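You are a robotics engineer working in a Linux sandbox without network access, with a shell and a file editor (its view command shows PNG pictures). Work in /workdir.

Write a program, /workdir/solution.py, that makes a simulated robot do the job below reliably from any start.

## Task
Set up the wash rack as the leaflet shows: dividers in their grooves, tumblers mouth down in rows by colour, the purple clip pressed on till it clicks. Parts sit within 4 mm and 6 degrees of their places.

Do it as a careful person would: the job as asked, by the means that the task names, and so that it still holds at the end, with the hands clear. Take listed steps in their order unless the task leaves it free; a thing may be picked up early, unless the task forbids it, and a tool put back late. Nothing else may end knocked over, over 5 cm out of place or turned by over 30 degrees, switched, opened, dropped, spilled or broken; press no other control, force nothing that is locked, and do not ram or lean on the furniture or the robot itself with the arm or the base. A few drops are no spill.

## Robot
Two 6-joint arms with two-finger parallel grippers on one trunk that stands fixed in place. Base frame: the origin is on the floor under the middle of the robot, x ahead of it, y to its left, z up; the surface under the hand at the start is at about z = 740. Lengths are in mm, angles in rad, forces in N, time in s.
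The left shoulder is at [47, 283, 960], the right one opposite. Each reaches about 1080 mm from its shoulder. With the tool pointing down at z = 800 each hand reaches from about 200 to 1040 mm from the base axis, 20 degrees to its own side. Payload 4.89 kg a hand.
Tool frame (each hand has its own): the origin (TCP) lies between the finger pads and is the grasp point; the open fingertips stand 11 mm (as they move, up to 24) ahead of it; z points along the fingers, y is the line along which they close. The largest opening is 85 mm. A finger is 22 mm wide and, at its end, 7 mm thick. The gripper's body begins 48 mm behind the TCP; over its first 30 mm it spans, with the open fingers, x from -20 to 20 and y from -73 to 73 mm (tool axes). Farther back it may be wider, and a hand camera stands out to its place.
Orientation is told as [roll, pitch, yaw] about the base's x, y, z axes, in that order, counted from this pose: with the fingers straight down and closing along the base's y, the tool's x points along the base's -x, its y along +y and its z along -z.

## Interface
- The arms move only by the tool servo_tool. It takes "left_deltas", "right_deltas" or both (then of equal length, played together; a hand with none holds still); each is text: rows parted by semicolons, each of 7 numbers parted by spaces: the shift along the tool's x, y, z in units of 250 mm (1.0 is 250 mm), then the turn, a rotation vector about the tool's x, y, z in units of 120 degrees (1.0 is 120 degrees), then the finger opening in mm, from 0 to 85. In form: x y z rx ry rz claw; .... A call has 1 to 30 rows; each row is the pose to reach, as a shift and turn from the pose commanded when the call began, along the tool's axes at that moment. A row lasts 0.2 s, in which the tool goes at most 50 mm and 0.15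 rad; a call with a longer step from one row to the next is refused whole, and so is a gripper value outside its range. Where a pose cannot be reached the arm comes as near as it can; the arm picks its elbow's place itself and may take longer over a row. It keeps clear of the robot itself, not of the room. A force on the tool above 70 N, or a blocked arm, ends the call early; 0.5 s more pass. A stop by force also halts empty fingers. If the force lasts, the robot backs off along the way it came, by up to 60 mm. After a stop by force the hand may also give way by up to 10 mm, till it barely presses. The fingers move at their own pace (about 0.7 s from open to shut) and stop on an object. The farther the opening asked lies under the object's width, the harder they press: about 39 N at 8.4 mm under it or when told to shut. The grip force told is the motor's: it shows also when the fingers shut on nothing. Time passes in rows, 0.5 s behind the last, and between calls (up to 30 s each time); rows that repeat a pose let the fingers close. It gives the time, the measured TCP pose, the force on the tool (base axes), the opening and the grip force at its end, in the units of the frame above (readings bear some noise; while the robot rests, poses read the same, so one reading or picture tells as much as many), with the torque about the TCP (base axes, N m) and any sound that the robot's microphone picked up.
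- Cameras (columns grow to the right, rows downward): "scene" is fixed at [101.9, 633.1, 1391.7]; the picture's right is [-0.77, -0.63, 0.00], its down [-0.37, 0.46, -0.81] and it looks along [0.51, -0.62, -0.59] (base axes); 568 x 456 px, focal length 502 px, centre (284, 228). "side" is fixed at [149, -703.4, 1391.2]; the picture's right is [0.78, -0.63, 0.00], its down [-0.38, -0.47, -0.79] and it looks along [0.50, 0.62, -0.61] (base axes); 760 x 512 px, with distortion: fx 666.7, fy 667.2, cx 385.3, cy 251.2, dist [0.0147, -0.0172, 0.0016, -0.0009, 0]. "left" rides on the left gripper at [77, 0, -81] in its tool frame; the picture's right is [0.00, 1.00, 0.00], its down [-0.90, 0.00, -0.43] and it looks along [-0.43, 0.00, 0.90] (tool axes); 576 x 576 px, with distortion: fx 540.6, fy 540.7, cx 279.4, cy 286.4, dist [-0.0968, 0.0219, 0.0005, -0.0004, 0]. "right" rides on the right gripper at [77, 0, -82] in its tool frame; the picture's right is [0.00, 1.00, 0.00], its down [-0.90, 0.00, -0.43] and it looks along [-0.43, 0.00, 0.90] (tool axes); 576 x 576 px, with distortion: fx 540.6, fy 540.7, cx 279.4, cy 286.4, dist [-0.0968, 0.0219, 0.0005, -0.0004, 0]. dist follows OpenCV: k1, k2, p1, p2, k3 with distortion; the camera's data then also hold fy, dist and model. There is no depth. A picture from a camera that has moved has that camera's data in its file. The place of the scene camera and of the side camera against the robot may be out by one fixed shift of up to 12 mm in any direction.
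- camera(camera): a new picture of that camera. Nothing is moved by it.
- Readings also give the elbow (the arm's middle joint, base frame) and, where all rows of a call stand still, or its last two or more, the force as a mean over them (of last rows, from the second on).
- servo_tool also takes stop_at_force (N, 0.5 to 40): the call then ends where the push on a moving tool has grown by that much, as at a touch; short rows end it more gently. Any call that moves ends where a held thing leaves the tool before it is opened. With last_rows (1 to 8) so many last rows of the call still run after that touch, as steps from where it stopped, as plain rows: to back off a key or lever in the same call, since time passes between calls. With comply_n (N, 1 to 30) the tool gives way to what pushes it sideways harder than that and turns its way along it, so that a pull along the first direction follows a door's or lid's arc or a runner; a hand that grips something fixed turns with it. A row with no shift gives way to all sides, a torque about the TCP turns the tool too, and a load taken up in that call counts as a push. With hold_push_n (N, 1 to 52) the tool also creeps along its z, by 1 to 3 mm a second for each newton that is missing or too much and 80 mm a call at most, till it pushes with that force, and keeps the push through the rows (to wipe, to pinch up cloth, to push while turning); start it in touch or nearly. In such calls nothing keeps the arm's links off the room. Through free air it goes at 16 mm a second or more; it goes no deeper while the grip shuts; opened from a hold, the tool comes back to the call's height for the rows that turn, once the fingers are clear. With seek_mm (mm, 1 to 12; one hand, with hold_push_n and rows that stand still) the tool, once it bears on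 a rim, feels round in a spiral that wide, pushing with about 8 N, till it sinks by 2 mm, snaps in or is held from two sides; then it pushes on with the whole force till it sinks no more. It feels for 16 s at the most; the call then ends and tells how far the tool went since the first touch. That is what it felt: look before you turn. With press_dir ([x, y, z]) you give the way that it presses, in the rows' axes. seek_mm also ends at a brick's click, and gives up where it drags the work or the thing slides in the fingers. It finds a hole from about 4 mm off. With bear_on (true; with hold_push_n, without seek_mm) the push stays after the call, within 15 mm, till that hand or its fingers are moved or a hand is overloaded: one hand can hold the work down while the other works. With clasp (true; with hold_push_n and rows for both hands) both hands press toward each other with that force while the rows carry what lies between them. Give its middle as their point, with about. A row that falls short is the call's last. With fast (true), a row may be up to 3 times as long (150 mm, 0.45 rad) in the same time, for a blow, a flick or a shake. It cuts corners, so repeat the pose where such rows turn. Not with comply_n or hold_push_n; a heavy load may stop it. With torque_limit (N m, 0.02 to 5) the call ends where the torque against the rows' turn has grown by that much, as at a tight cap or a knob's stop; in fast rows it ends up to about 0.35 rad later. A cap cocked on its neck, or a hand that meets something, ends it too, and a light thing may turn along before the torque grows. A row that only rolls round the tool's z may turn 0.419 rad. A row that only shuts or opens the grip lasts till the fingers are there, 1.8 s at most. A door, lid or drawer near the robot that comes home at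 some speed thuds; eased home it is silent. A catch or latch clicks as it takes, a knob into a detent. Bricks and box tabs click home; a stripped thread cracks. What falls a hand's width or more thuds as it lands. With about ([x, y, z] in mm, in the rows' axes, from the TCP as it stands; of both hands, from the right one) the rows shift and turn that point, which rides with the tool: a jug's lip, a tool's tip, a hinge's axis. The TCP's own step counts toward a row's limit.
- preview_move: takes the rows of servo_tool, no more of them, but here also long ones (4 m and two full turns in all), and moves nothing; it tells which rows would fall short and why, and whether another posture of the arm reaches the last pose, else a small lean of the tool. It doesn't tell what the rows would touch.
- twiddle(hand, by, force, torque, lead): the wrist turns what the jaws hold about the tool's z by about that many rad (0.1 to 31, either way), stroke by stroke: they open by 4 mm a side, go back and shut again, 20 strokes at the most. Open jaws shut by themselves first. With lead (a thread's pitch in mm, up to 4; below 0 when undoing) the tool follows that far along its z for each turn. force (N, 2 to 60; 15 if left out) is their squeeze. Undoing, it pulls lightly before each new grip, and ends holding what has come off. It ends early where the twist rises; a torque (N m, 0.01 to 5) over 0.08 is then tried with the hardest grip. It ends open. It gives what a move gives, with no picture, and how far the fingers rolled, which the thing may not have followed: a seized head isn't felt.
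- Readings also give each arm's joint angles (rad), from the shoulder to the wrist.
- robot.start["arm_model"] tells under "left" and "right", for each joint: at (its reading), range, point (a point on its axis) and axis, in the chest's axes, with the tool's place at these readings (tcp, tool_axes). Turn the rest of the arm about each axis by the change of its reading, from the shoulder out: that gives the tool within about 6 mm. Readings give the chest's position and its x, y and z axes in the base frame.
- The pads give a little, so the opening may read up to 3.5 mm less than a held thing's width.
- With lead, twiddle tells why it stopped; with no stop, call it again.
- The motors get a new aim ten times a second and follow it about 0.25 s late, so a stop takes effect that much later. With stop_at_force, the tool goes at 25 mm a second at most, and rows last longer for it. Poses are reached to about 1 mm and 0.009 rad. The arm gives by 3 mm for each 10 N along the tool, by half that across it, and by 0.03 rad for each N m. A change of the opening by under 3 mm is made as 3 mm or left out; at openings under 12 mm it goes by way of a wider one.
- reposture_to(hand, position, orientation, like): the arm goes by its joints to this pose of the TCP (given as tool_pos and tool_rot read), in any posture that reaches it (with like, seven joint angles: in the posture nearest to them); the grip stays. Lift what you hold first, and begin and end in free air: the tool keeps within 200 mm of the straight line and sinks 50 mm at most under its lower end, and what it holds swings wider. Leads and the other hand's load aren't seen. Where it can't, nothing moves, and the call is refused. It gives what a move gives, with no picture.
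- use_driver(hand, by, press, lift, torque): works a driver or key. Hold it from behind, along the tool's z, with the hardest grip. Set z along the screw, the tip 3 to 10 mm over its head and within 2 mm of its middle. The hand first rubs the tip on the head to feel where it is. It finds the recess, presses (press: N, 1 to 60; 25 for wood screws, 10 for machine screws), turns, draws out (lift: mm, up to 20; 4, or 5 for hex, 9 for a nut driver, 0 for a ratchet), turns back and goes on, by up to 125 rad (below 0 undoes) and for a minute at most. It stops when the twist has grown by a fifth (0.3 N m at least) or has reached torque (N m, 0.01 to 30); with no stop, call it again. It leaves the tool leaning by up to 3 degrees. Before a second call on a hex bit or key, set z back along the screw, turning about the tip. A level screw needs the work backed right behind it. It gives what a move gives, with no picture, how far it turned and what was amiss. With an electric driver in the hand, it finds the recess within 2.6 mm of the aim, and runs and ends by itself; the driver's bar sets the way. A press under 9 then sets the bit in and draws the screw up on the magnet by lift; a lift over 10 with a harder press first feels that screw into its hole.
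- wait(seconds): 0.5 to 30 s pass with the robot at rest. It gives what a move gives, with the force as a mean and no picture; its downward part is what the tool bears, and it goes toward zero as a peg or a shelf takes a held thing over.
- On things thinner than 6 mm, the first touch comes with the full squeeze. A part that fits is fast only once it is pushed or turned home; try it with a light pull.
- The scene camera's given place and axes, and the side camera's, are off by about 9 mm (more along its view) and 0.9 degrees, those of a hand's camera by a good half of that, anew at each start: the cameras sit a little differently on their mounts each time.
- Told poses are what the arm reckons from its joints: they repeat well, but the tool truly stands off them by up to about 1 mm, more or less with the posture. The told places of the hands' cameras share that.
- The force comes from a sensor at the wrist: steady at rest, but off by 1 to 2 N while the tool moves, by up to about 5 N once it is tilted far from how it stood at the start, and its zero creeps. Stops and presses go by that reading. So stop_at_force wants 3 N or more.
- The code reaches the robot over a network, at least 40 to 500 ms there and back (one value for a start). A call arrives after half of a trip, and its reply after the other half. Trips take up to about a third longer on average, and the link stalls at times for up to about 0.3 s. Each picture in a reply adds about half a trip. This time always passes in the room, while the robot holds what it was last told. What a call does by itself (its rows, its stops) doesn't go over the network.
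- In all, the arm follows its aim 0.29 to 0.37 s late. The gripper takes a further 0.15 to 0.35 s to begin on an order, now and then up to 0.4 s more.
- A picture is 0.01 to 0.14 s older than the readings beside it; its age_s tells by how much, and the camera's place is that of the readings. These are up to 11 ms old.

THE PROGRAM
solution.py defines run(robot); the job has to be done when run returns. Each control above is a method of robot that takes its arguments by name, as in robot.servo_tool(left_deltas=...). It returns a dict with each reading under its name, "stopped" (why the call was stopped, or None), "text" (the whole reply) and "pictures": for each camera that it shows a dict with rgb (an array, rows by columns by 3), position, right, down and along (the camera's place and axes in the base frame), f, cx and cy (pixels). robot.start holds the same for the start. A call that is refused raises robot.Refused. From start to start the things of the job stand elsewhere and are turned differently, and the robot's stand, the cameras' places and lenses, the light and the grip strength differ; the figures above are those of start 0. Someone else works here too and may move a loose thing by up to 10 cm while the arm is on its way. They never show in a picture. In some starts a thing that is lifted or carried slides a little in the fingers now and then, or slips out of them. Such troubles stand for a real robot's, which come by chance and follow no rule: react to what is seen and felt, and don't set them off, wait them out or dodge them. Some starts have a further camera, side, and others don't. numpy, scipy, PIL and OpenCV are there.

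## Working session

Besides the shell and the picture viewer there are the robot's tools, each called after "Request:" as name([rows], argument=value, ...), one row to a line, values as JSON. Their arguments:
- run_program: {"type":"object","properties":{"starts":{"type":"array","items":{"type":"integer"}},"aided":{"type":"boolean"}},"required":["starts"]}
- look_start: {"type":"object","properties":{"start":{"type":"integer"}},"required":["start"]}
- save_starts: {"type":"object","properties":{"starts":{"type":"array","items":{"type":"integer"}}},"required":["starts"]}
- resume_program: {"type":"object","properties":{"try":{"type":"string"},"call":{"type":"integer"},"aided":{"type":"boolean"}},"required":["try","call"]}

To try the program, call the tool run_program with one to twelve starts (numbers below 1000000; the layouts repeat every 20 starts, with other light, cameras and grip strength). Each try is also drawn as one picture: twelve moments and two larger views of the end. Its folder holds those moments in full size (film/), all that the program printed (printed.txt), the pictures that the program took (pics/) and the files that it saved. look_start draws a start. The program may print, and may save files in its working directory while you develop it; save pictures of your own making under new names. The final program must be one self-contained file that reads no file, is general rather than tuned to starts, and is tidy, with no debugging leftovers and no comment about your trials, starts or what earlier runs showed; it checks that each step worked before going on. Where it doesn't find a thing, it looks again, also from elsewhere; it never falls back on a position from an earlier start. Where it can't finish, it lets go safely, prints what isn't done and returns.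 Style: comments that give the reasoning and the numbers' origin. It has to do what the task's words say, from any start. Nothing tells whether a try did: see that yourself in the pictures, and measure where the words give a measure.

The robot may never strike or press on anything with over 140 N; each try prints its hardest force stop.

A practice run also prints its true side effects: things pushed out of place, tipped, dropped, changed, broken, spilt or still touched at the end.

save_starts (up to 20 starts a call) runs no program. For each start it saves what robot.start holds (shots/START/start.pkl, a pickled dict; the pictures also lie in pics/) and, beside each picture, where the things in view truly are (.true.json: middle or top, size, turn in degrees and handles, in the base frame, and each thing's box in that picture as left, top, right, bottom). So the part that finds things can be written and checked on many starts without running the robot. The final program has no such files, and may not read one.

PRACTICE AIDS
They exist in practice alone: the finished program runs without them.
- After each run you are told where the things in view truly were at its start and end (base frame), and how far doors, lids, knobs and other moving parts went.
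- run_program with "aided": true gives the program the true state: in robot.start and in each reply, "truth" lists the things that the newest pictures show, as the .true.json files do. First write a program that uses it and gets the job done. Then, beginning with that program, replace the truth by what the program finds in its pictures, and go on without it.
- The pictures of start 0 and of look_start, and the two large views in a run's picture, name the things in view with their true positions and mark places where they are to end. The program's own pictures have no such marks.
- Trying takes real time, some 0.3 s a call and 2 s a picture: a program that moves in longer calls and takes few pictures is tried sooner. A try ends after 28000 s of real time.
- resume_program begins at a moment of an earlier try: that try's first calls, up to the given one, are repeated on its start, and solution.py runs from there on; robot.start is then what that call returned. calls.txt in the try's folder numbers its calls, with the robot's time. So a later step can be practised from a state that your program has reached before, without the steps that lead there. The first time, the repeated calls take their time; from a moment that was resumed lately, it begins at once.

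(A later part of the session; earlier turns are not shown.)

```bash
cd /workdir && cat src/c_motion.py
```

```text
UPPER_AND_FOREARM, WRIST_ASIDE, WRIST_LINK, WRIST_TO_TCP = 817.0, 134.0, 100.0, 242.0
JOINT_RADII = np.array([60, 70, 85.0])
SPIN_LIMIT = 3.054 - 0.1
CLEAR_HEIGHT = 106.0
LET_GO = 12.0


class Trouble(Exception):
    """A step did not go as planned; the step is begun anew from a fresh look."""


class Mislaid(Trouble):
    """A part is not where it was thought to be; it is to be looked for near a point."""

    def __init__(self, part, near, what):
        super().__init__(f"the {part.colour} {part.name} {what}")
        self.part, self.near = part, near


@functools.lru_cache
def hand_points(opening, width):
    """The hand as points in the tool frame while it shuts from an opening to a width, and the room to leave around each."""
    inner, tip = opening / 2, tip_reach(width)
    boxes = [((63, -15, -115), (98, 15, -83), 5), ((-55, -20, -120), (-30, 20, -82), 5),
             ((-20, -45, -100), (20, 45, -48), 3), ((-30, -30, -190), (30, 30, -100), 10)]
    for side in (-1, 1):
        boxes += [((-11, side * inner, tip - 6), (11, side * (inner + 7), tip), 0),
                  ((-11, side * inner, tip - 38), (11, side * (inner + 12), tip - 6), 0),
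                  ((-20, side * inner, tip - 60), (20, side * (inner + 33), tip - 44), 2),
                  ((-20, side * inner, -80), (20, side * (inner / 2 + 52), tip - 60), 2)]
    points = np.array([(*point, pad) for low, high, pad in boxes for point in lattice(low, high, 5.6 + 2 * pad)])
    return points[:, :3], points[:, 3]


def way_in(pose):
    """The steepest way up that stays in the plane of the pads: along it the open hand comes and goes."""
    closing = pose.R[:, 1]
    return unit(EZ - closing * closing[2] - 0.01 * pose.R[:, 2])


class Arm:
    def __init__(self, robot, name):
        self.robot, self.name = robot, name
        self.side = 1 if name == "left" else -1
        self.base = np.add(robot.start["chest position"], robot.start["arm_model"][name]["point"][0])
        self.fix, self.neutral = np.zeros(6), None
        self.opening, self.table = 85.0, TABLE_GUESS
        self.rest = Pose((450, 500 * self.side, 1100), DOWN)
        self.part = self.grasp = self.held = self.source = None
        self.hindered = []
        self.read(robot.start)

    def read(self, reply):
        self.reply = reply
        self.pose = Pose(reply[self.name + "_tool_pos"],
                         Rotation.from_euler("xyz", reply[self.name + "_tool_rot"]).as_matrix() @ DOWN)
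        self.force = np.array(reply[self.name + "_force"], float)
        self.gap = float(reply[self.name + "_finger_gap"])

    def posture(self, pose):
        """For a tool pose: reach to spare (mm), the last joint's angle, the arm's heading and the wrist's joints."""
        z = pose.R[:, 2]
        wrist = pose.p - WRIST_TO_TCP * z
        out = wrist - self.base
        heading = np.arctan2(out[1], out[0]) + self.side * np.arcsin(min(1, WRIST_ASIDE / np.hypot(*out[:2])))
        across = np.array([-np.sin(heading), np.cos(heading), 0])
        link = unit(np.cross(z, across))
        bend = wrist - WRIST_LINK * link
        end = bend + self.side * WRIST_ASIDE * across
        stretch = np.linalg.norm(end - self.base)
        spare = min(UPPER_AND_FOREARM - stretch, stretch - 220, 1000 * (0.9 - abs(z @ across)))
        spin = np.arctan2(np.cross(link, pose.R[:, 0]) @ z, -link @ pose.R[:, 0])
        return spare, spin, heading, np.array([wrist, bend, end])

    def reaches(self, *poses, spare=8):
        return all(p[0] > spare and abs(p[1]) < SPIN_LIMIT for p in map(self.posture, poses))

    def swing_and_yaw(self, pose):
        """A tool's attitude as a swing from straight down and a yaw, the yaw counted as the last joint winds."""
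        z = pose.R[:, 2]
        axis = np.cross(-EZ, z)
        swing = axis / max(np.linalg.norm(axis), 1e-9) * np.arccos(np.clip(-z[2], -1, 1))
        level = Rotation.from_rotvec(-swing).as_matrix() @ pose.R @ DOWN
        _, spin, heading, _ = self.posture(pose)
        yaw = np.arctan2(level[1, 0], level[0, 0])
        return np.r_[swing, yaw + 2 * np.pi * round((spin + heading - yaw) / (2 * np.pi))]

    def line(self, start, goal, step):
        """Poses from start to goal, a row apart, eased at both ends."""
        a, b = self.swing_and_yaw(start), self.swing_and_yaw(goal)
        rows = max(np.linalg.norm(goal.p - start.p) / step, (np.linalg.norm((b - a)[:3]) + abs(b - a)[3]) / 0.14)
        count = max(1, int(np.ceil(rows)))
        pace = np.ones(count) if count < 2 else np.r_[0.5, np.ones(count - 1), 0.5]
        poses = []
        for share in np.cumsum(pace) / pace.sum():
            mix = a + (b - a) * share
            poses.append(Pose(start.p + (goal.p - start.p) * share,
                              Rotation.from_rotvec(mix[:3]).as_matrix() @ hand_axes(mix[3])))
        return poses

    def play(self, poses, **options):
        """Runs poses as rows, 28 a call; tells why it was stopped, or None."""
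        for first in range(0, len(poses), 28):
            back = (poses[first - 1] if first else self.pose).inv()
            rows = []
            for pose in poses[first:first + 28]:
                delta = back * pose
                numbers = [*delta.p / 250, *Rotation.from_matrix(delta.R).as_rotvec() / np.radians(120), self.opening]
                rows.append(" ".join(f"{number:.5f}" for number in numbers))
            self.read(self.robot.servo_tool(**{self.name + "_deltas": "; ".join(rows)}, **options))
            stopped = self.reply["stopped"]
            if self.part and (self.gap < 0.8 * self.grasp.width - 2 or "left the tool" in (stopped or "")):
                part, self.part = self.part, None
                raise Mislaid(part, self.pose.p, "slipped out of the hand")
            if stopped:
                return stopped
        return None

    def move(self, *goals, step=40):
        """Through free air along straight lines."""
        for _ in range(2):
            poses = []
            for goal in goals:
                poses += self.line(poses[-1] if poses else self.pose, goal, step)
            stopped = self.play(poses + poses[-1:])
            goals = goals[-1:]
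            if stopped:
                break
            if self.pose.gap_to(goals[0])[0] < 5:
                return
        self.hindered.append(goals[0])
        raise Trouble(f"the {self.name} hand was {stopped or 'short of its goal'}")

    def settle(self, goal):
        """Moves there and trims what the first move leaves over."""
        for _ in range(3):
            self.move(goal, step=25)
            distance, angle = self.pose.gap_to(goal)
            if distance < 0.7 and angle < 0.007:
                break

    def feel(self, goal, force, step=5):
        """Goes slowly towards the goal; tells whether it was stopped by a touch."""
        return self.play(self.line(self.pose, goal, step), stop_at_force=force) is not None

    def grip(self, opening):
        self.opening = float(opening)
        self.play([self.pose] * 3)

    def release(self):
        """Opens just enough to free the part and draws back from it."""
        self.part = None
        self.grip(self.grasp.width + LET_GO)
        self.move(self.pose.shifted(45 * way_in(self.pose)), step=15)

    def look(self, anchored=True):
        picture = self.robot.camera(camera=self.name)["pictures"][self.name]
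        view = View(picture, self.neutral, self.fix, self.gap)
        if anchored:
            view.told = view.told.shifted(self.pose.p - view.tool.p)
            view.correct(self.fix)
        return view

    def eye_pose(self, target, distance, axes):
        """The tool pose with these axes at which the camera has the target in the middle of its picture."""
        return Pose(target - axes @ (MOUNT.p + distance * MOUNT.R[:, 2]), axes)

    def viewpoint(self, target, distance, yaw):
        """As eye_pose for a hand pointing down, but leant outwards as far as the arm's reach asks for."""
        out = unit((target - self.base) * [1, 1, 0])
        for lean in np.radians(np.arange(0, 50, 5)):
            pose = self.eye_pose(target, distance, turn(np.cross(out, EZ), lean) @ hand_axes(yaw))
            if self.reaches(pose, spare=15):
                return pose
        return None

    def heading_to(self, point):
        return self.posture(Pose(point, DOWN))[2]

    def lifted(self, *poses):
        """The poses raised where need be, so that hand and load clear all on the table in any of their attitudes."""
        points = hand_points(0, 0)[0]
        if self.part:
            points = np.vstack([points, self.held(self.part.points)])
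        hanging = max(max(-(points @ pose.R[2]).min(), pose.p[2] - (self.posture(pose)[3][:, 2] - JOINT_RADII).min())
                      for pose in [poses[0], *self.line(poses[0], poses[-1], 100)])
        return [pose.shifted(max(0, self.table + CLEAR_HEIGHT + hanging - pose.p[2]) * EZ) for pose in poses]

    def travel(self, goal, opening=None):
        """Straight up, across and down to the goal; the fingers change their opening only when they are up."""
        start, end = self.lifted(self.pose, goal)
        stops = [start] if start.p[2] > self.pose.p[2] + 2 else []
        if opening not in (None, self.opening):
            if stops:
                self.move(stops.pop())
            self.opening = opening
        self.move(*stops, *[end] * int(end.p[2] > goal.p[2] + 2), goal, step=30 if self.part else 40)


class Planner:
    """Chooses how an arm takes and sets down a part among obstacles."""

    def __init__(self, arm, blocks):
        self.arm, self.blocks, self.known = arm, blocks, {}

    def strain(self, pose, opening, width):
        """How awkward a working pose is; infinite where it is out of reach or the hand would touch something."""
        key = (*np.round(pose.p, 1), *np.round(pose.R, 2).flat, opening, width)
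            self.known[key] = self.judge(pose, opening, width)

    def judge(self, pose, opening, width):
        _, spin, heading, joints = self.arm.posture(pose)
        z = pose.R[:, 2]
        inward = max(0, -z[0] * np.cos(heading) - z[1] * np.sin(heading))
        points, pads = hand_points(opening, width)
        points, pads = np.vstack([joints, pose(points)]), np.r_[JOINT_RADII, pads]
        if inward > 0.45 or (points[:, 2] - pads).min() < self.arm.table or not self.arm.reaches(pose, pose.shifted(105 * EZ)):
            return np.inf
        low = points[:, 2] - pads < self.arm.table + 150
        points, pads = points[low], pads[low]
        points, pads = np.vstack([points, points[pads == 0] + 30 * way_in(pose)]), np.r_[pads, pads[pads == 0]]
        strain = (spin / np.pi) ** 2 + 6 * (1 + z[2]) + 4 * inward
        strain += 10 * sum(np.less(pose.gap_to(other), (80, 0.35)).all() for other in self.arm.hindered)
        coarse = np.vstack([points[:3], points[::25]])
        for block in self.blocks:
            if len(points) and block.distance(coarse).min() < 100:
                room = (block.distance(points) - pads).min()
                if room < 1:
                    return np.inf
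                strain += 3 * np.exp(-room / 4)
        return strain

    def picks(self, pose, grasps):
        """The grasps that can be had on a part in this pose, each with its strain; the easiest first."""
        picks = [(grasp.cost + self.strain(pose * grasp.pose, grasp.opening, grasp.width), grasp) for grasp in grasps]
        return sorted((pick for pick in picks if pick[0] < np.inf), key=lambda pick: pick[0])

    def carry(self, part, pose, goals, grasps=None):
        """The least strain with which a part gets from a pose to one of the goals, that grasp and that goal; or None."""
        least, best = np.inf, None
        for cost, grasp in self.picks(pose, grasps or part.grasps(pose)):
            if cost >= least:
                break
            for goal in goals:
                total = cost + self.strain(goal * grasp.pose, grasp.width + LET_GO, grasp.width)
                if total < least:
                    least, best = total, (total, grasp, goal)
        return best
```

```bash
cd /workdir && sed -n 1,290p src/d_job.py
```

```text
CELL = 70.0
LEAFLET_BEHIND = 170.0
KINDS = {"blue": Divider, "yellow": Divider, "purple": Clip, "red": Tumbler, "green": Tumbler, "orange": Tumbler}


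class Place:
    """Where a part of a colour belongs in the rack's frame, and how far beside that it is to go in."""

    def __init__(self, colour, pose, entry=(0, 0, 0)):
        self.colour, self.pose, self.entry = colour, pose, np.array(entry, float)


CLIP_PLACE = Place("purple", Pose((RACK_HALF - RACK_WALL / 2, 0, RACK_HEIGHT)))
PLACES = [*(Place("blue", Pose((0, y, RACK_FLOOR))) for y in (-GROOVE, GROOVE)),
          *(Place("yellow", Pose((x, 0, RACK_FLOOR), turn(EZ, np.pi / 2))) for x in (-GROOVE, GROOVE)),
          CLIP_PLACE,
          *(Place(colour, Pose((x, y, RACK_FLOOR)), (-1.8 * (x > 0 and y == 0), 0, 0))
            for colour, x in (("red", -CELL), ("green", 0), ("orange", CELL)) for y in (-CELL, 0, CELL))]


class Scene:
    """What is known of the things on the table, and the ways of finding out."""

    def __init__(self, robot):
        self.left, self.right = Arm(robot, "left"), Arm(robot, "right")
        self.rack = None
        self.loose, self.seated, self.slots, self.footing = [], {}, [], []

    def use(self, arm):
        """Takes the other arm out of the way, unless that one holds out a part."""
        other = self.right if arm is self.left else self.left
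        if other.part is None and other.pose.gap_to(other.rest)[0] > 30:
            other.travel(other.rest)
        return arm

    def arms_for(self, colour, point):
        """Both arms, first the one on whose side a point is; over the rack, the one that works with this colour."""
        aside = point[1] - self.rack.p[1] + (-170 if KINDS[colour] is Tumbler else 170)
        return (self.left, self.right) if aside > 0 else (self.right, self.left)

    def parts(self):
        for place, part in self.seated.items():
            part.pose = self.rack * place.pose
        return self.loose + list(self.seated.values())

    def blocks(self, but=None):
        return rack_blocks(self.rack) + stand_blocks(self.slots) + [part.block() for part in self.parts() if part is not but]

    def in_rack(self, point, margin=0):
        return np.abs(self.rack.inv()(point)[:2]).max() < RACK_HALF + margin

    def look_at(self, arm, spot, distance, swing=0.0):
        """A picture of a spot from above, or None where the arm cannot get there."""
        pose = arm.viewpoint(spot, distance, arm.heading_to(spot) + swing)
        if pose is None:
            return None
        self.use(arm).travel(pose, None if arm.part else 85)
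        return arm.look()

    def survey(self):
        """Finds the rack, calibrates both cameras on it and notes what stands on either side of it."""
        for arm, y in ((self.right, -330), (self.left, 60)):
            arm.neutral = None
            self.use(arm).travel(Pose((560, y, 1220), DOWN), 85)
            view = arm.look()
            arm.neutral, arm.fix = view.neutral, match_fingers([view])[0]
        view.correct(arm.fix)
        for spot in ((700, 0), (650, 200), (650, -200), (850, 0), (550, 0)):
            rough, _ = find_rack(view, arm.table, view.on_level(view.centre, arm.table)[0], 230, True)
            view = self.look_at(arm, rough(30 * EZ), 400)
            self.rack, agree = find_rack(view, arm.table, rough.p, 90, True) if view else (None, 0)
            dbg('rack', rough.p, agree)
            if agree > 0.6:
                break
            view = self.look_at(arm, np.array([*spot, arm.table]), 520)
        else:
            raise Trouble("the rack was not found")
        views = self.calibrate(self.left)
        scores = nub_scores(self.rack, views)
        dbg('nubs', scores)
        if np.diff(np.sort(scores))[-1] < 0.5:
            raise Trouble("the rack's white nubs were not found")
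        self.rack = self.rack * spins(4)[scores.argmax()]
        self.calibrate(self.right)
        for colour, aside in (("red", -300), ("blue", 330)):
            self.take_stock(colour, self.rack.p + aside * EY)
        self.footing = [self.rack([x, y, 0]) for x in (-RACK_HALF, RACK_HALF) for y in (-RACK_HALF, RACK_HALF)]
        self.footing += [point for part in self.loose for point in part.pose(part.probe[::4])]

    def calibrate(self, arm):
        heading, views = self.use(arm).heading_to(self.rack.p), {}
        for distance, yaw in ((350, 0), (330, 1.4), (220, 0.5), (330, -1.4)):
            arm.travel(arm.viewpoint(self.rack(30 * EZ), distance, heading + yaw))
            views[distance, yaw] = arm.look(anchored=False)
        views = [views[key] for key in sorted(views)]
        found = calibrate(views, self.rack)
        if found is None:
            raise Trouble(f"the {arm.name} camera could not be calibrated on the rack")
        arm.fix, self.rack = found
        arm.table = self.rack.p[2]
        dbg('cal', arm.name, arm.fix, self.rack.p)
        return views

    def renew_rack(self, arm, view, radius=0):
        """Fits the rack to a picture, if need be anywhere within a radius; tells whether that worked."""
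        prior = Pose([*self.rack.p[:2], arm.table], self.rack.R)
        rack, agree = fit_rack(prior, view) if radius else fit_rack(prior, view, (1.3, 1.2))
        if agree < 0.8 and radius:
            rack, agree = max((rack, agree), find_rack(view, arm.table, prior.p, radius), key=lambda fit: fit[1])
        dbg('rack', radius, prior.inv()(rack.p), np.degrees(np.arctan2(rack.R[1, 0], rack.R[0, 0])).round(2), round(agree, 2))
        rack = facing_like(rack, prior)
        if agree < 0.6 or rack.gap_to(prior)[0] > 2 + 2 * radius:
            return False
        self.rack = rack
        return rack.gap_to(prior)[0] < 25

    def see_rack(self, arm):
        """Looks at the rack from above and renews its pose; gives the picture."""
        for distance, swing in ((330, 0), (430, 0), (330, 0), (400, 0.8), (400, -0.8), (330, 0)):
            view = self.look_at(arm, self.rack(30 * EZ), distance, swing)
            if view and self.renew_rack(arm, view, 130):
                return view
        raise Trouble("the rack was not found")

    def take_stock(self, colour, spot):
        """Looks over a spot and renews the list of loose parts of that colour's kind there."""
        kind, arm = KINDS[colour], self.arms_for(colour, spot)[0]
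        view = self.look_at(arm, spot, 480)
        if view is None:
            return
        unseen = []
        for part in [part for part in self.loose if isinstance(part, kind)]:
            if not (part.standing and kind is not Clip):
                if fit_part(part, part.pose, [view], [2, 2, 1, 0, 0, 0], (4, 2))[1] > 0.3:
                    blank_out(view, part.colour, [part])
                    continue
            self.loose.remove(part)
            if view.shows(view.project(part.pose(part.probe))).mean() < 0.8:
                unseen.append(part)
        found = []
        for colour in [colour for colour in KINDS if KINDS[colour] is kind and kind is not Clip]:
            finder, level = (standing_tumblers, 0) if kind is Tumbler else (standing_dividers, STAND_FLOOR)
            found += [(kind(colour, pose), agree) for pose, agree in finder(kind(colour), view, arm.table + level)
                      if not self.in_rack(pose.p, 15) and np.linalg.norm(pose.p - self.rack.p) < 650]
        dbg('stock', [(p.colour, p.centre[:2].round().tolist(), round(float(a), 2)) for p, a in found], len(unseen))
        for part in [part for part, _ in sorted(found, key=lambda fit: -fit[1])] + unseen:
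            if self.missing(part.colour) and all(np.linalg.norm(part.centre - other.centre) > 35 for other in self.parts()):
                part.standing = part.standing or part not in unseen
                self.loose.append(part)
        if kind is Divider:
            self.note_slots([part.pose for part, _ in found])

    def note_slots(self, poses):
        for pose in poses:
            self.slots = [slot for slot in self.slots if slot.gap_to(pose)[0] > 30] + [pose]

    def missing(self, colour):
        return sum(place.colour == colour for place in PLACES) > sum(part.colour == colour for part in self.parts())

    def hunt(self, colour, near=None):
        """Finds a part that is not on the list, in whatever attitude: first near a point, then all over the table."""
        part, level = KINDS[colour](colour), np.array([1, 1, 0])
        side = -1 if isinstance(part, Tumbler) else 1
        spots = [] if near is None else [(near * level + self.rack.p[2] * EZ, 0)]
        spots += [(self.rack.p + (x, side * y, 0), swing) for x, swing in ((-60, 0), (30, 1), (-120, -1))
                  for y in (280, 500, 0, -280, -500)]
        for spot, swing in spots:
            view = self.look_at(self.arms_for(colour, spot)[0], spot, 450, swing)
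            if view is None:
                continue
            blank_out(view, colour, self.parts())
            patches = [view.on_level(uv.mean(0), spot[2] + 30)[0] for uv in blobs(view, colour, part.least_area)]
            dbg('hunt', colour, spot, [p.round() for p in patches])
            for point in [point for point in patches if np.linalg.norm(point - spot) < 280][:2]:
                if self.locate(part, point):
                    return part
        raise Trouble(f"one {colour} {part.name} is nowhere to be seen")

    def locate(self, part, point):
        """Looks at a point from three sides for a part's pose; puts the part on the list if it is there."""
        arm, views = self.arms_for(part.colour, point)[0], []
        for swing in (-1.1, 0, 1.1):
            yaw = arm.heading_to(point) + swing
            pose = arm.eye_pose(point, part.view_distance, hand_axes(yaw, 0.2))
            if not arm.reaches(pose):
                pose = arm.viewpoint(point, part.view_distance, yaw)
            if pose:
                self.use(arm).travel(arm.lifted(pose)[0], 85)
                views.append(arm.look())
                blank_out(views[-1], part.colour, self.parts())
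                views[-1].blocks = self.blocks()
        part.pose, agree = search_pose(part, views, point) if len(views) > 1 else (None, 0)
        dbg('locate', part.pose and (part.centre, part.pose.R[2], part.pose.R[:, 0]), agree)
        if agree < 0.45:
            return False
        part.tidy_pose(arm.table)
        if part.pose(part.points)[:, 2].min() < arm.table + 4:
            self.footing.append(part.centre)
        self.loose.append(part)
        return True

    def on_table(self, point, margin):
        """Whether a point is among, or within a margin of, things that were seen standing on the table."""
        hull = cv2.convexHull(np.float32(self.footing)[:, :2].copy())
        return cv2.pointPolygonTest(hull, tuple(point[:2]), True) > -margin

    def free_spots(self, part, room):
        """Spots just over the table with this much room, short of the leaflet behind the rack; those near a part first."""
        grid = part.centre * [1, 1, 0] + [(x, y, self.rack.p[2] + 1.5) for x in range(-300, 301, 20) for y in range(-600, 601, 20)]
        grid = grid[np.min([block.distance(grid) for block in self.blocks(part)], axis=0) > room]
        spots = []
        for spot in sorted(grid, key=lambda spot: np.linalg.norm(spot - part.centre)):
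            if (spot[0] < self.rack.p[0] + 60 and not self.in_rack(spot) and self.on_table(spot, 1)
                    and all(np.linalg.norm(spot - other) > 50 for other in spots)):
                spots.append(spot)
        return spots


class Job(Scene):
    def __init__(self, robot):
        super().__init__(robot)
        self.clicked, self.mislaid = False, None

    def next_step(self):
        """The first thing that is still to be done, as a method and its arguments; None when all is done."""
        if not self.footing:
            return (self.survey,)
        for place in PLACES:
            if place not in self.seated:
                return self.fill, place
            if place is CLIP_PLACE and not self.clicked:
                return (self.press_clip,)
        return None

    def recover(self, trouble):
        """Sets back what a hand still holds, and forgets what is no longer known."""
        if isinstance(trouble, Mislaid):
            self.mislaid = trouble.part.colour, trouble.near
            self.loose = [part for part in self.loose if part is not trouble.part]
            self.seated = {place: part for place, part in self.seated.items() if part is not trouble.part}
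        for arm in (self.left, self.right):
            if arm.part:
                part = arm.part
                try:
                    self.set_down(arm, arm.source)
                except Trouble:
                    pass
                self.recover(Mislaid(part, arm.pose.p, "was set back"))

    def fill(self, place):
        """Brings a part to a place, or one step nearer to that."""
        kind = KINDS[place.colour]
        if self.mislaid:
            (colour, near), self.mislaid = self.mislaid, None
            if self.adopt(self.hunt(colour, near)):
                return
        wanted = [part.centre for part in self.loose if part.colour == place.colour and part.standing]
        if wanted:
            self.take_stock(place.colour, np.mean(wanted, 0) * [1, 1, 0] + self.rack.p[2] * EZ)
        for colour in KINDS:
            while KINDS[colour] is kind and self.missing(colour):
                if self.adopt(self.hunt(colour)):
                    return
        for part in self.loose:
            if isinstance(part, kind) and not part.upright and kind is not Divider:
                return self.stand_up(part) or self.make_room(part)
        # A part that has strayed goes first: it may lie in the others' way.
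        parts = [part for part in self.loose if part.colour == place.colour]
        parts = [part for part in parts if not part.standing] or parts
        plans = [(plan[0] + 3 * rank, arm, part, *plan[1:]) for part in parts
                 for rank, arm in enumerate(self.arms_for(part.colour, part.centre))
                 for plan in [Planner(arm, self.blocks(part)).carry(part, part.pose, self.goals(part, place))] if plan]
        cost, arm, part, grasp, goal = min(plans, key=lambda plan: plan[0], default=(np.inf, None, parts[0], None, None))
        # Above this strain the hand lies nearly level, with the wrist down among the other things.
        if cost > 11 and kind is Divider and not part.upright and self.hand_over(part, place):
            return
        if arm is None:
            return self.make_room(part)
        dbg('plan', part.colour, round(cost, 2), arm.name, (part.pose * grasp.pose).R[:, 2], (goal * grasp.pose).R[:, 2], grasp.pose.p, grasp.opening)
        self.take(arm, part, grasp)
        self.insert(arm, place, goal)

    def goals(self, part, place):
        return [(self.rack * place.pose * spin).shifted(part.proud * EZ) for spin in part.symmetry]

    def adopt(self, part):
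        """Counts a part that was found sitting in a place of its own as seated there."""
        for place in PLACES:
            if place.colour == part.colour and place not in self.seated:
                offset = (self.rack * place.pose).inv() * part.pose
```

```bash
cd /workdir && sed -n 291,560p src/d_job.py
```

```text
                turned = min(offset.gap_to(spin)[1] for spin in part.symmetry) * (len(part.symmetry) == 2)
                if (np.hypot(*offset.p[:2]) < 2.5 and -3 < offset.p[2] < 2.5 + part.proud
                        and offset.R[2, 2] > np.cos(0.07) and turned < 0.07):
                    self.loose.remove(part)
                    self.seated[place] = part
                    return True
        return False

    def shift(self, part, goals):
        """Sets a loose part down in one of some poses on the table; tells whether there was a way to."""
        for arm in self.arms_for(part.colour, part.centre):
            planner = Planner(arm, self.blocks(part))
            plan = planner.carry(part, part.pose, goals(planner))
            if plan:
                cost, grasp, goal = plan
                dbg('shift', part.colour, round(cost, 2), (part.pose * grasp.pose).R[:, 2], (goal * grasp.pose).R[:, 2], goal.p, goal.R[2])
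                self.take(arm, part, grasp)
                self.set_down(arm, goal)
                self.mislaid = part.colour, goal(part.middle)
                return True
        return False

    def stand_up(self, part):
        """Stands a fallen part on a bare spot; where no grasp allows that, lays it down the right way round first."""
        spots = self.free_spots(part, np.ptp(part.points[:, 2]) / 2 + 20)[:10]
        standing = [part.resting(spot, spin.R) for spot in spots for spin in spins(12)]
        lying = [part.resting(spot, spin.R @ part.lying) for spot in spots[:5] for spin in spins(8)]
        return (self.shift(part, lambda planner: standing)
                or self.shift(part, lambda planner: [pose for pose in lying if planner.carry(part, pose, standing)]))

    def hand_over(self, part, place):
        """Lifts a lying divider by its long edges; the other hand takes it by its faces and puts it in its place."""
        giver, taker = self.arms_for(part.colour, part.centre)
        for giver, taker in ((giver, taker), (taker, giver)):
            # Tilted half way, the divider is taken from above by both hands, which stand square to each other.
            axes = turn(EZ, np.pi * (taker is self.left)) @ turn(EX, np.pi / 4)
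            meeting = Pose((650, self.rack.p[1], giver.table + 200), axes)
            first = Planner(giver, self.blocks(part)).carry(part, part.pose, [meeting], part.edge_grasps(part.pose))
            if first is None:
                continue
            apart = [grasp for grasp in part.grasps(meeting) if abs(grasp.pose.p[0] - first[1].pose.p[0]) > 65]
            second = Planner(taker, self.blocks(part)).carry(part, meeting, self.goals(part, place), apart)
            if second:
                dbg('hand over', giver.name, first[0], first[1].pose.p, first[1].opening, second[0], second[1].pose.p)
                self.take(giver, part, first[1])
                giver.travel(meeting * giver.held.inv())
                part.pose = giver.pose * giver.held
                self.loose.append(part)
                self.take(taker, part, second[1])
                taker.source = max(self.slots, key=lambda slot: min(
                    [500] + [np.linalg.norm(slot.p - other.centre) for other in self.loose]))
                giver.release()
                self.insert(self.use(taker), place, second[2])
                return True
        return False

    def can_take(self, part, pose, blocks):
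        grasps = part.grasps(pose) + (part.edge_grasps(pose) if isinstance(part, Divider) else [])
        return any(Planner(arm, blocks).picks(pose, grasps) for arm in (self.left, self.right))

    def make_room(self, stray):
        """For a part that cannot be taken: moves a tumbler away from it, or else pushes the part into the open."""
        near = [part for part in self.loose if isinstance(part, Tumbler) and part.upright and part is not stray
                and np.linalg.norm(part.centre - stray.centre) < 160]
        for part in sorted(near, key=lambda part: np.linalg.norm(part.centre - stray.centre)):
            goals = [Pose(spot, part.pose.R) for spot in self.free_spots(part, 50) if np.linalg.norm(spot - stray.centre) > 170]
            if self.shift(part, lambda planner: goals[:4]):
                return
        blocks, moves = self.blocks(stray), []
        bulk = stray.pose(lattice(stray.points.min(0), stray.points.max(0), 7))
        bulk = bulk[stray.block().distance(bulk) < 0.1]
        farthest = max(bulk[:, 0].max(), self.rack.p[0] + LEAFLET_BEHIND)

        def room(move):
            return np.min([block.distance(bulk + move) for block in blocks], axis=0)
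        for distance, way in itertools.product((35, 60, 100, 150), stray.ways()):
            # A part may graze something on its way: it is then turned aside.
            buried = [(room(along * way) == 0).mean() for along in range(0, distance + 10, 10)]
            if (max(buried) < buried[0] + 0.02 and self.on_table(stray.centre + distance * way, 30)
                    and bulk[:, 0].max() + distance * way[0] <= farthest):
                moves.append(distance * way)
        # Best is a short push into the open and towards the robot, after which the part can be taken.
        # Any other may still make a leaning part fall flat, or bring it to where a second push will do.
        moves.sort(key=lambda move: np.linalg.norm(move) / 20 + move[0] / 30 - room(move).clip(0, 40).mean())
        sure = (move for move in moves if self.can_take(stray, stray.pose.shifted(move), blocks))
        for move in itertools.chain(sure, moves):
            if self.push(stray, unit(move), np.linalg.norm(move)):
                return
        raise Mislaid(stray, stray.centre, "cannot be taken where it lies")

    def push(self, part, way, distance):
        """Pushes a part along with the shut fingertips; tells whether the hand had room for that."""
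        heights, (points, pads) = part.pose(part.points)[:, 2], hand_points(0, 0)
        # From behind; a flat part with no room there is pressed on and dragged, as the pads grip better than it.
        holds = [(part.centre[2] - depth, False, -depth / 10) for depth in (14, 7, 1, -5) if depth > -np.ptp(heights) / 4]
        holds += [(heights.max() + 2, True, 3)] * int(np.ptp(heights) < 20)
        options, backs = [], np.arange(130, 0, -2)[:, None, None] * way
        for arm in (self.left, self.right):
            planner, out = Planner(arm, self.blocks(part)), unit((part.centre - arm.base) * [1, 1, 0])
            for lean, spin, (height, drags, cost) in itertools.product((0, 0.25, 0.5), spins(4), holds):
                axes = turn(np.cross(out, EZ), lean) @ spin.R @ hand_axes(np.arctan2(way[1], way[0]))
                tips = np.r_[part.centre[:2], max(height, arm.table + 0.5) + np.abs(axes[2, :2]) @ (11, 7)]
                start = Pose(tips - tip_reach(0) * axes[:, 2], axes)
                if not drags:
                    gaps = part.block().distance(np.vstack(start(points[pads == 0]) - backs)).reshape(len(backs), -1).min(1)
                    start = start.shifted(-backs[np.argmax(gaps < 7), 0])
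                path = [start.shifted(along * way) for along in np.linspace(0, distance + 6, 6)]
                options.append((cost + max(planner.strain(pose, 0, 0) for pose in path), arm, path, drags))
        strain, arm, path, drags = min(options, key=lambda option: option[0])
        if strain == np.inf:
            return False
        dbg('push', way, distance, arm.name, strain, path[0].p, drags)
        self.use(arm).travel(path[0].shifted(60 * EZ), 0)
        arm.feel(path[0].shifted(-15 * drags * EZ), 4)
        end = arm.pose.shifted(path[-1].p - path[0].p)
        if drags:
            arm.play([arm.pose] * 4 + arm.line(arm.pose, end, 5), hold_push_n=8, press_dir=(-arm.pose.R[2]).tolist())
        else:
            arm.feel(end, 6)
            arm.move(arm.pose.shifted(-8 * way))
        arm.move(arm.pose.shifted(60 * EZ), step=15)
        self.loose.remove(part)
        self.mislaid = part.colour, part.centre + distance * way
        return True

    def take(self, arm, part, grasp):
        """Makes sure of a part's pose from just above it, grips it and lifts it clear."""
        target = part.pose * grasp.pose
        eye, keep = target.shifted(60 * way_in(target)), None
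        if isinstance(part, Divider) and part.upright:
            axes = hand_axes(np.arctan2(-target.R[1, 0], -target.R[0, 0]), -0.26)
            high = Pose(part.centre + 45 * unit(target.R[:, 0] * [1, 1, 0]) + 275 * EZ - axes @ MOUNT.p, axes)
            eye, keep = high if arm.reaches(high) else eye, above(40)
        self.use(arm).travel(eye, grasp.opening)
        spreads = [10, 10, 1, 0, 0, 100 * (len(part.symmetry) == 2)] if part.upright else [3, 3, 1, 0, 0, 20]
        view = arm.look()
        view.blocks = self.blocks(part)
        blank_out(view, part.colour, self.seated.values())
        pose, agree = fit_part(part, part.pose, [view], spreads, (6, 3, 1.5), keep)
        dbg('aim', pose.p - part.pose.p, round(agree, 2))
        if agree < 0.45:
            raise Mislaid(part, part.centre, "is not where it was")
        part.pose, target = pose, pose * grasp.pose
        arm.settle(target.shifted(40 * way_in(target)))
        if arm.feel(target, 5) and arm.pose.gap_to(target)[0] > 2.5:
            arm.move(target.shifted(60 * way_in(target)), step=15)
            raise Mislaid(part, part.centre, "could not be reached round")
        arm.grip(0)
        if abs(arm.gap - grasp.width) > 3.6:
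            arm.grip(grasp.opening)
            arm.move(target.shifted(60 * way_in(target)), step=15)
            raise Mislaid(part, part.centre, "was not between the fingers")
        miss = arm.pose.inv() * target
        miss = Pose(miss.p * [1, 0, 1], turn(EY, Rotation.from_matrix(miss.R).as_rotvec()[1]))
        arm.part, arm.grasp, arm.held, arm.source = part, grasp, miss * grasp.pose.inv(), pose
        self.loose.remove(part)
        arm.move(*arm.lifted(arm.pose), step=12)

    def set_down(self, arm, pose):
        """Lowers the held part until it bears on something at about this pose, and lets go."""
        target = pose * arm.held.inv()
        arm.travel(target.shifted(25 * EZ))
        arm.feel(target.shifted(-4 * EZ), 4, 3)
        arm.release()

    def insert(self, arm, place, goal):
        """Carries the held part over its place (at the pose goal), feels it in, lets go and checks how it sits."""
        part, goal = arm.part, self.rack.inv() * goal

        def at(height, aside=np.zeros(3)):
            return self.rack * goal.shifted(aside + height * EZ) * arm.held.inv()
        arm.travel(*arm.lifted(at(0)))
        view = arm.look()
        if not isinstance(part, Divider):
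            seen, agree = fit_part(part, view.tool * arm.held, [view], [6, 0.5, 6, 10, 150, 10], axes=view.tool.R)
            seen = view.tool.inv() * seen
            dbg('in hand', seen.p - arm.held.p, np.degrees(Rotation.from_matrix(seen.R @ arm.held.R.T).as_rotvec()), round(agree, 2))
            if agree > 0.45:
                arm.held = seen
        if not self.renew_rack(arm, view):
            self.see_rack(arm)
            if not arm.reaches(at(0), at(100)):
                raise Trouble("the rack has been moved out of this grasp's reach")
            arm.travel(*arm.lifted(at(0)))
        for shift in part.shifts:
            aside = place.entry + goal.R @ shift
            if arm.pose.p[2] > at(part.hover + 3).p[2]:
                arm.feel(at(part.hover, aside), 5)
            arm.settle(at(part.hover, aside))
            if aside.any() and isinstance(part, Tumbler) and not arm.feel(at(25, aside), 5):
                aside = np.zeros(3)
            arm.feel(at(-2, aside), part.force)
            left = arm.pose.p[2] - at(0).p[2]
            if part.slack < left < part.entered:
                arm.feel(at(-2, aside), 16)
                left = arm.pose.p[2] - at(0).p[2]
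            dbg('seat', shift, (self.rack.inv()(arm.pose.p) - self.rack.inv()(at(0).p)))
            if left < part.slack:
                arm.release()
                self.seated[place], arm.hindered = part, []
                return self.inspect(arm)
            arm.move(at(part.hover, aside), step=12)
        raise Trouble(f"the {part.colour} {part.name} does not go in")

    def inspect(self, arm):
        """Checks the seated parts of the latest kind from above."""
        view = self.see_rack(arm)
        latest = self.parts()[-1]
        for part in reversed([part for part in self.seated.values() if type(part) is type(latest)]):
            view.blocks, top = self.blocks(part), above(part.points[:, 2].max() - 13)
            spreads = [5, 5, 0.5 if isinstance(part, Tumbler) else 3, 0, 0, 0]
            pose, agree = fit_part(part, part.pose, [view], spreads, (5, 3, 2), top, self.rack.R)
            offset = self.rack.R.T @ (pose.p - part.pose.p)
            dbg('placed' if part is latest else '  earlier', part.colour, offset, round(agree, 2))
            if agree < (0.5 if part is latest else 0.25) or np.hypot(*offset[:2]) > 3 or offset[2] > 3.5 + part.proud:
                raise Mislaid(part, part.centre, "does not sit in its place")

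    def press_clip(self):
        """Presses the clip home with the shut fingertips and listens for the click."""
        clip = self.seated[CLIP_PLACE]
        top, options = self.rack(CLIP_PLACE.pose(CLIP_HALF * EZ)), []
        for rank, arm in enumerate((self.left, self.right)):
            planner, out = Planner(arm, self.blocks(clip)), unit((top - arm.base) * [1, 1, 0])
            for lean, spin in itertools.product(np.radians([0, 8, 16, 24, 32]), spins(4)):
                axes = turn(np.cross(out, EZ), lean) @ self.rack.R @ spin.R @ DOWN
                edge = axes[:, :2] @ (np.array([11, 7]) * np.clip(-8 * axes[2, :2], -1, 1))
                pose = Pose(top - edge - tip_reach(0) * axes[:, 2], axes)
                options.append((planner.strain(pose, 0, 0) + 3 * rank + 0.3 * abs(axes[:, 0] @ self.rack.R[:, 0]), arm, pose))
        strain, arm, pose = min(options, key=lambda option: option[0])
        if strain == np.inf:
            raise Trouble("the clip is out of reach")
        self.use(arm).travel(pose.shifted(25 * EZ), 0)
        arm.settle(pose.shifted(20 * EZ))
        touched = arm.feel(pose.shifted(-3 * EZ), 5, 3)
        heard = arm.reply["text"]
        dbg('touch', touched, arm.pose.p - pose.p)
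        for force in (36, 50):
            if touched and "snap" not in heard:
                arm.play([arm.pose] * 8, hold_push_n=force, press_dir=(-arm.pose.R[2]).tolist())
                heard += arm.reply["text"]
                dbg('pressed', arm.pose.p - pose.p)
        arm.move(pose.shifted(40 * EZ), step=15)
        self.inspect(arm)
        if "snap" not in heard:
            raise Trouble("the clip has not clicked")
        self.clicked = True


def run(robot):
    job, tries, troubles = Job(robot), collections.Counter(), collections.Counter()
    # A step may take several rounds, as when fallen parts are stood up first; the same trouble five times ends the work.
    while (step := job.next_step()) and tries[step] < 25 and max(troubles.values(), default=0) < 5:
        tries[step] += 1
        try:
            step[0](*step[1:])
        except (Trouble, robot.Refused) as trouble:
            print("Trouble:", trouble)
            dbg('TROUBLE', trouble)
            troubles[step, str(trouble)] += 1
            job.recover(trouble)
    for arm in (job.left, job.right):
        try:
            arm.travel(arm.rest, 85)
        except (Trouble, robot.Refused) as trouble:
            print("Trouble:", trouble)
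    undone = [f"{place.colour} {KINDS[place.colour].name}" for place in PLACES if place not in job.seated]
    undone += [] if job.clicked else ["the clip's click"]
    print("Not done: " + ", ".join(undone) if undone else "The rack is set up.")
```

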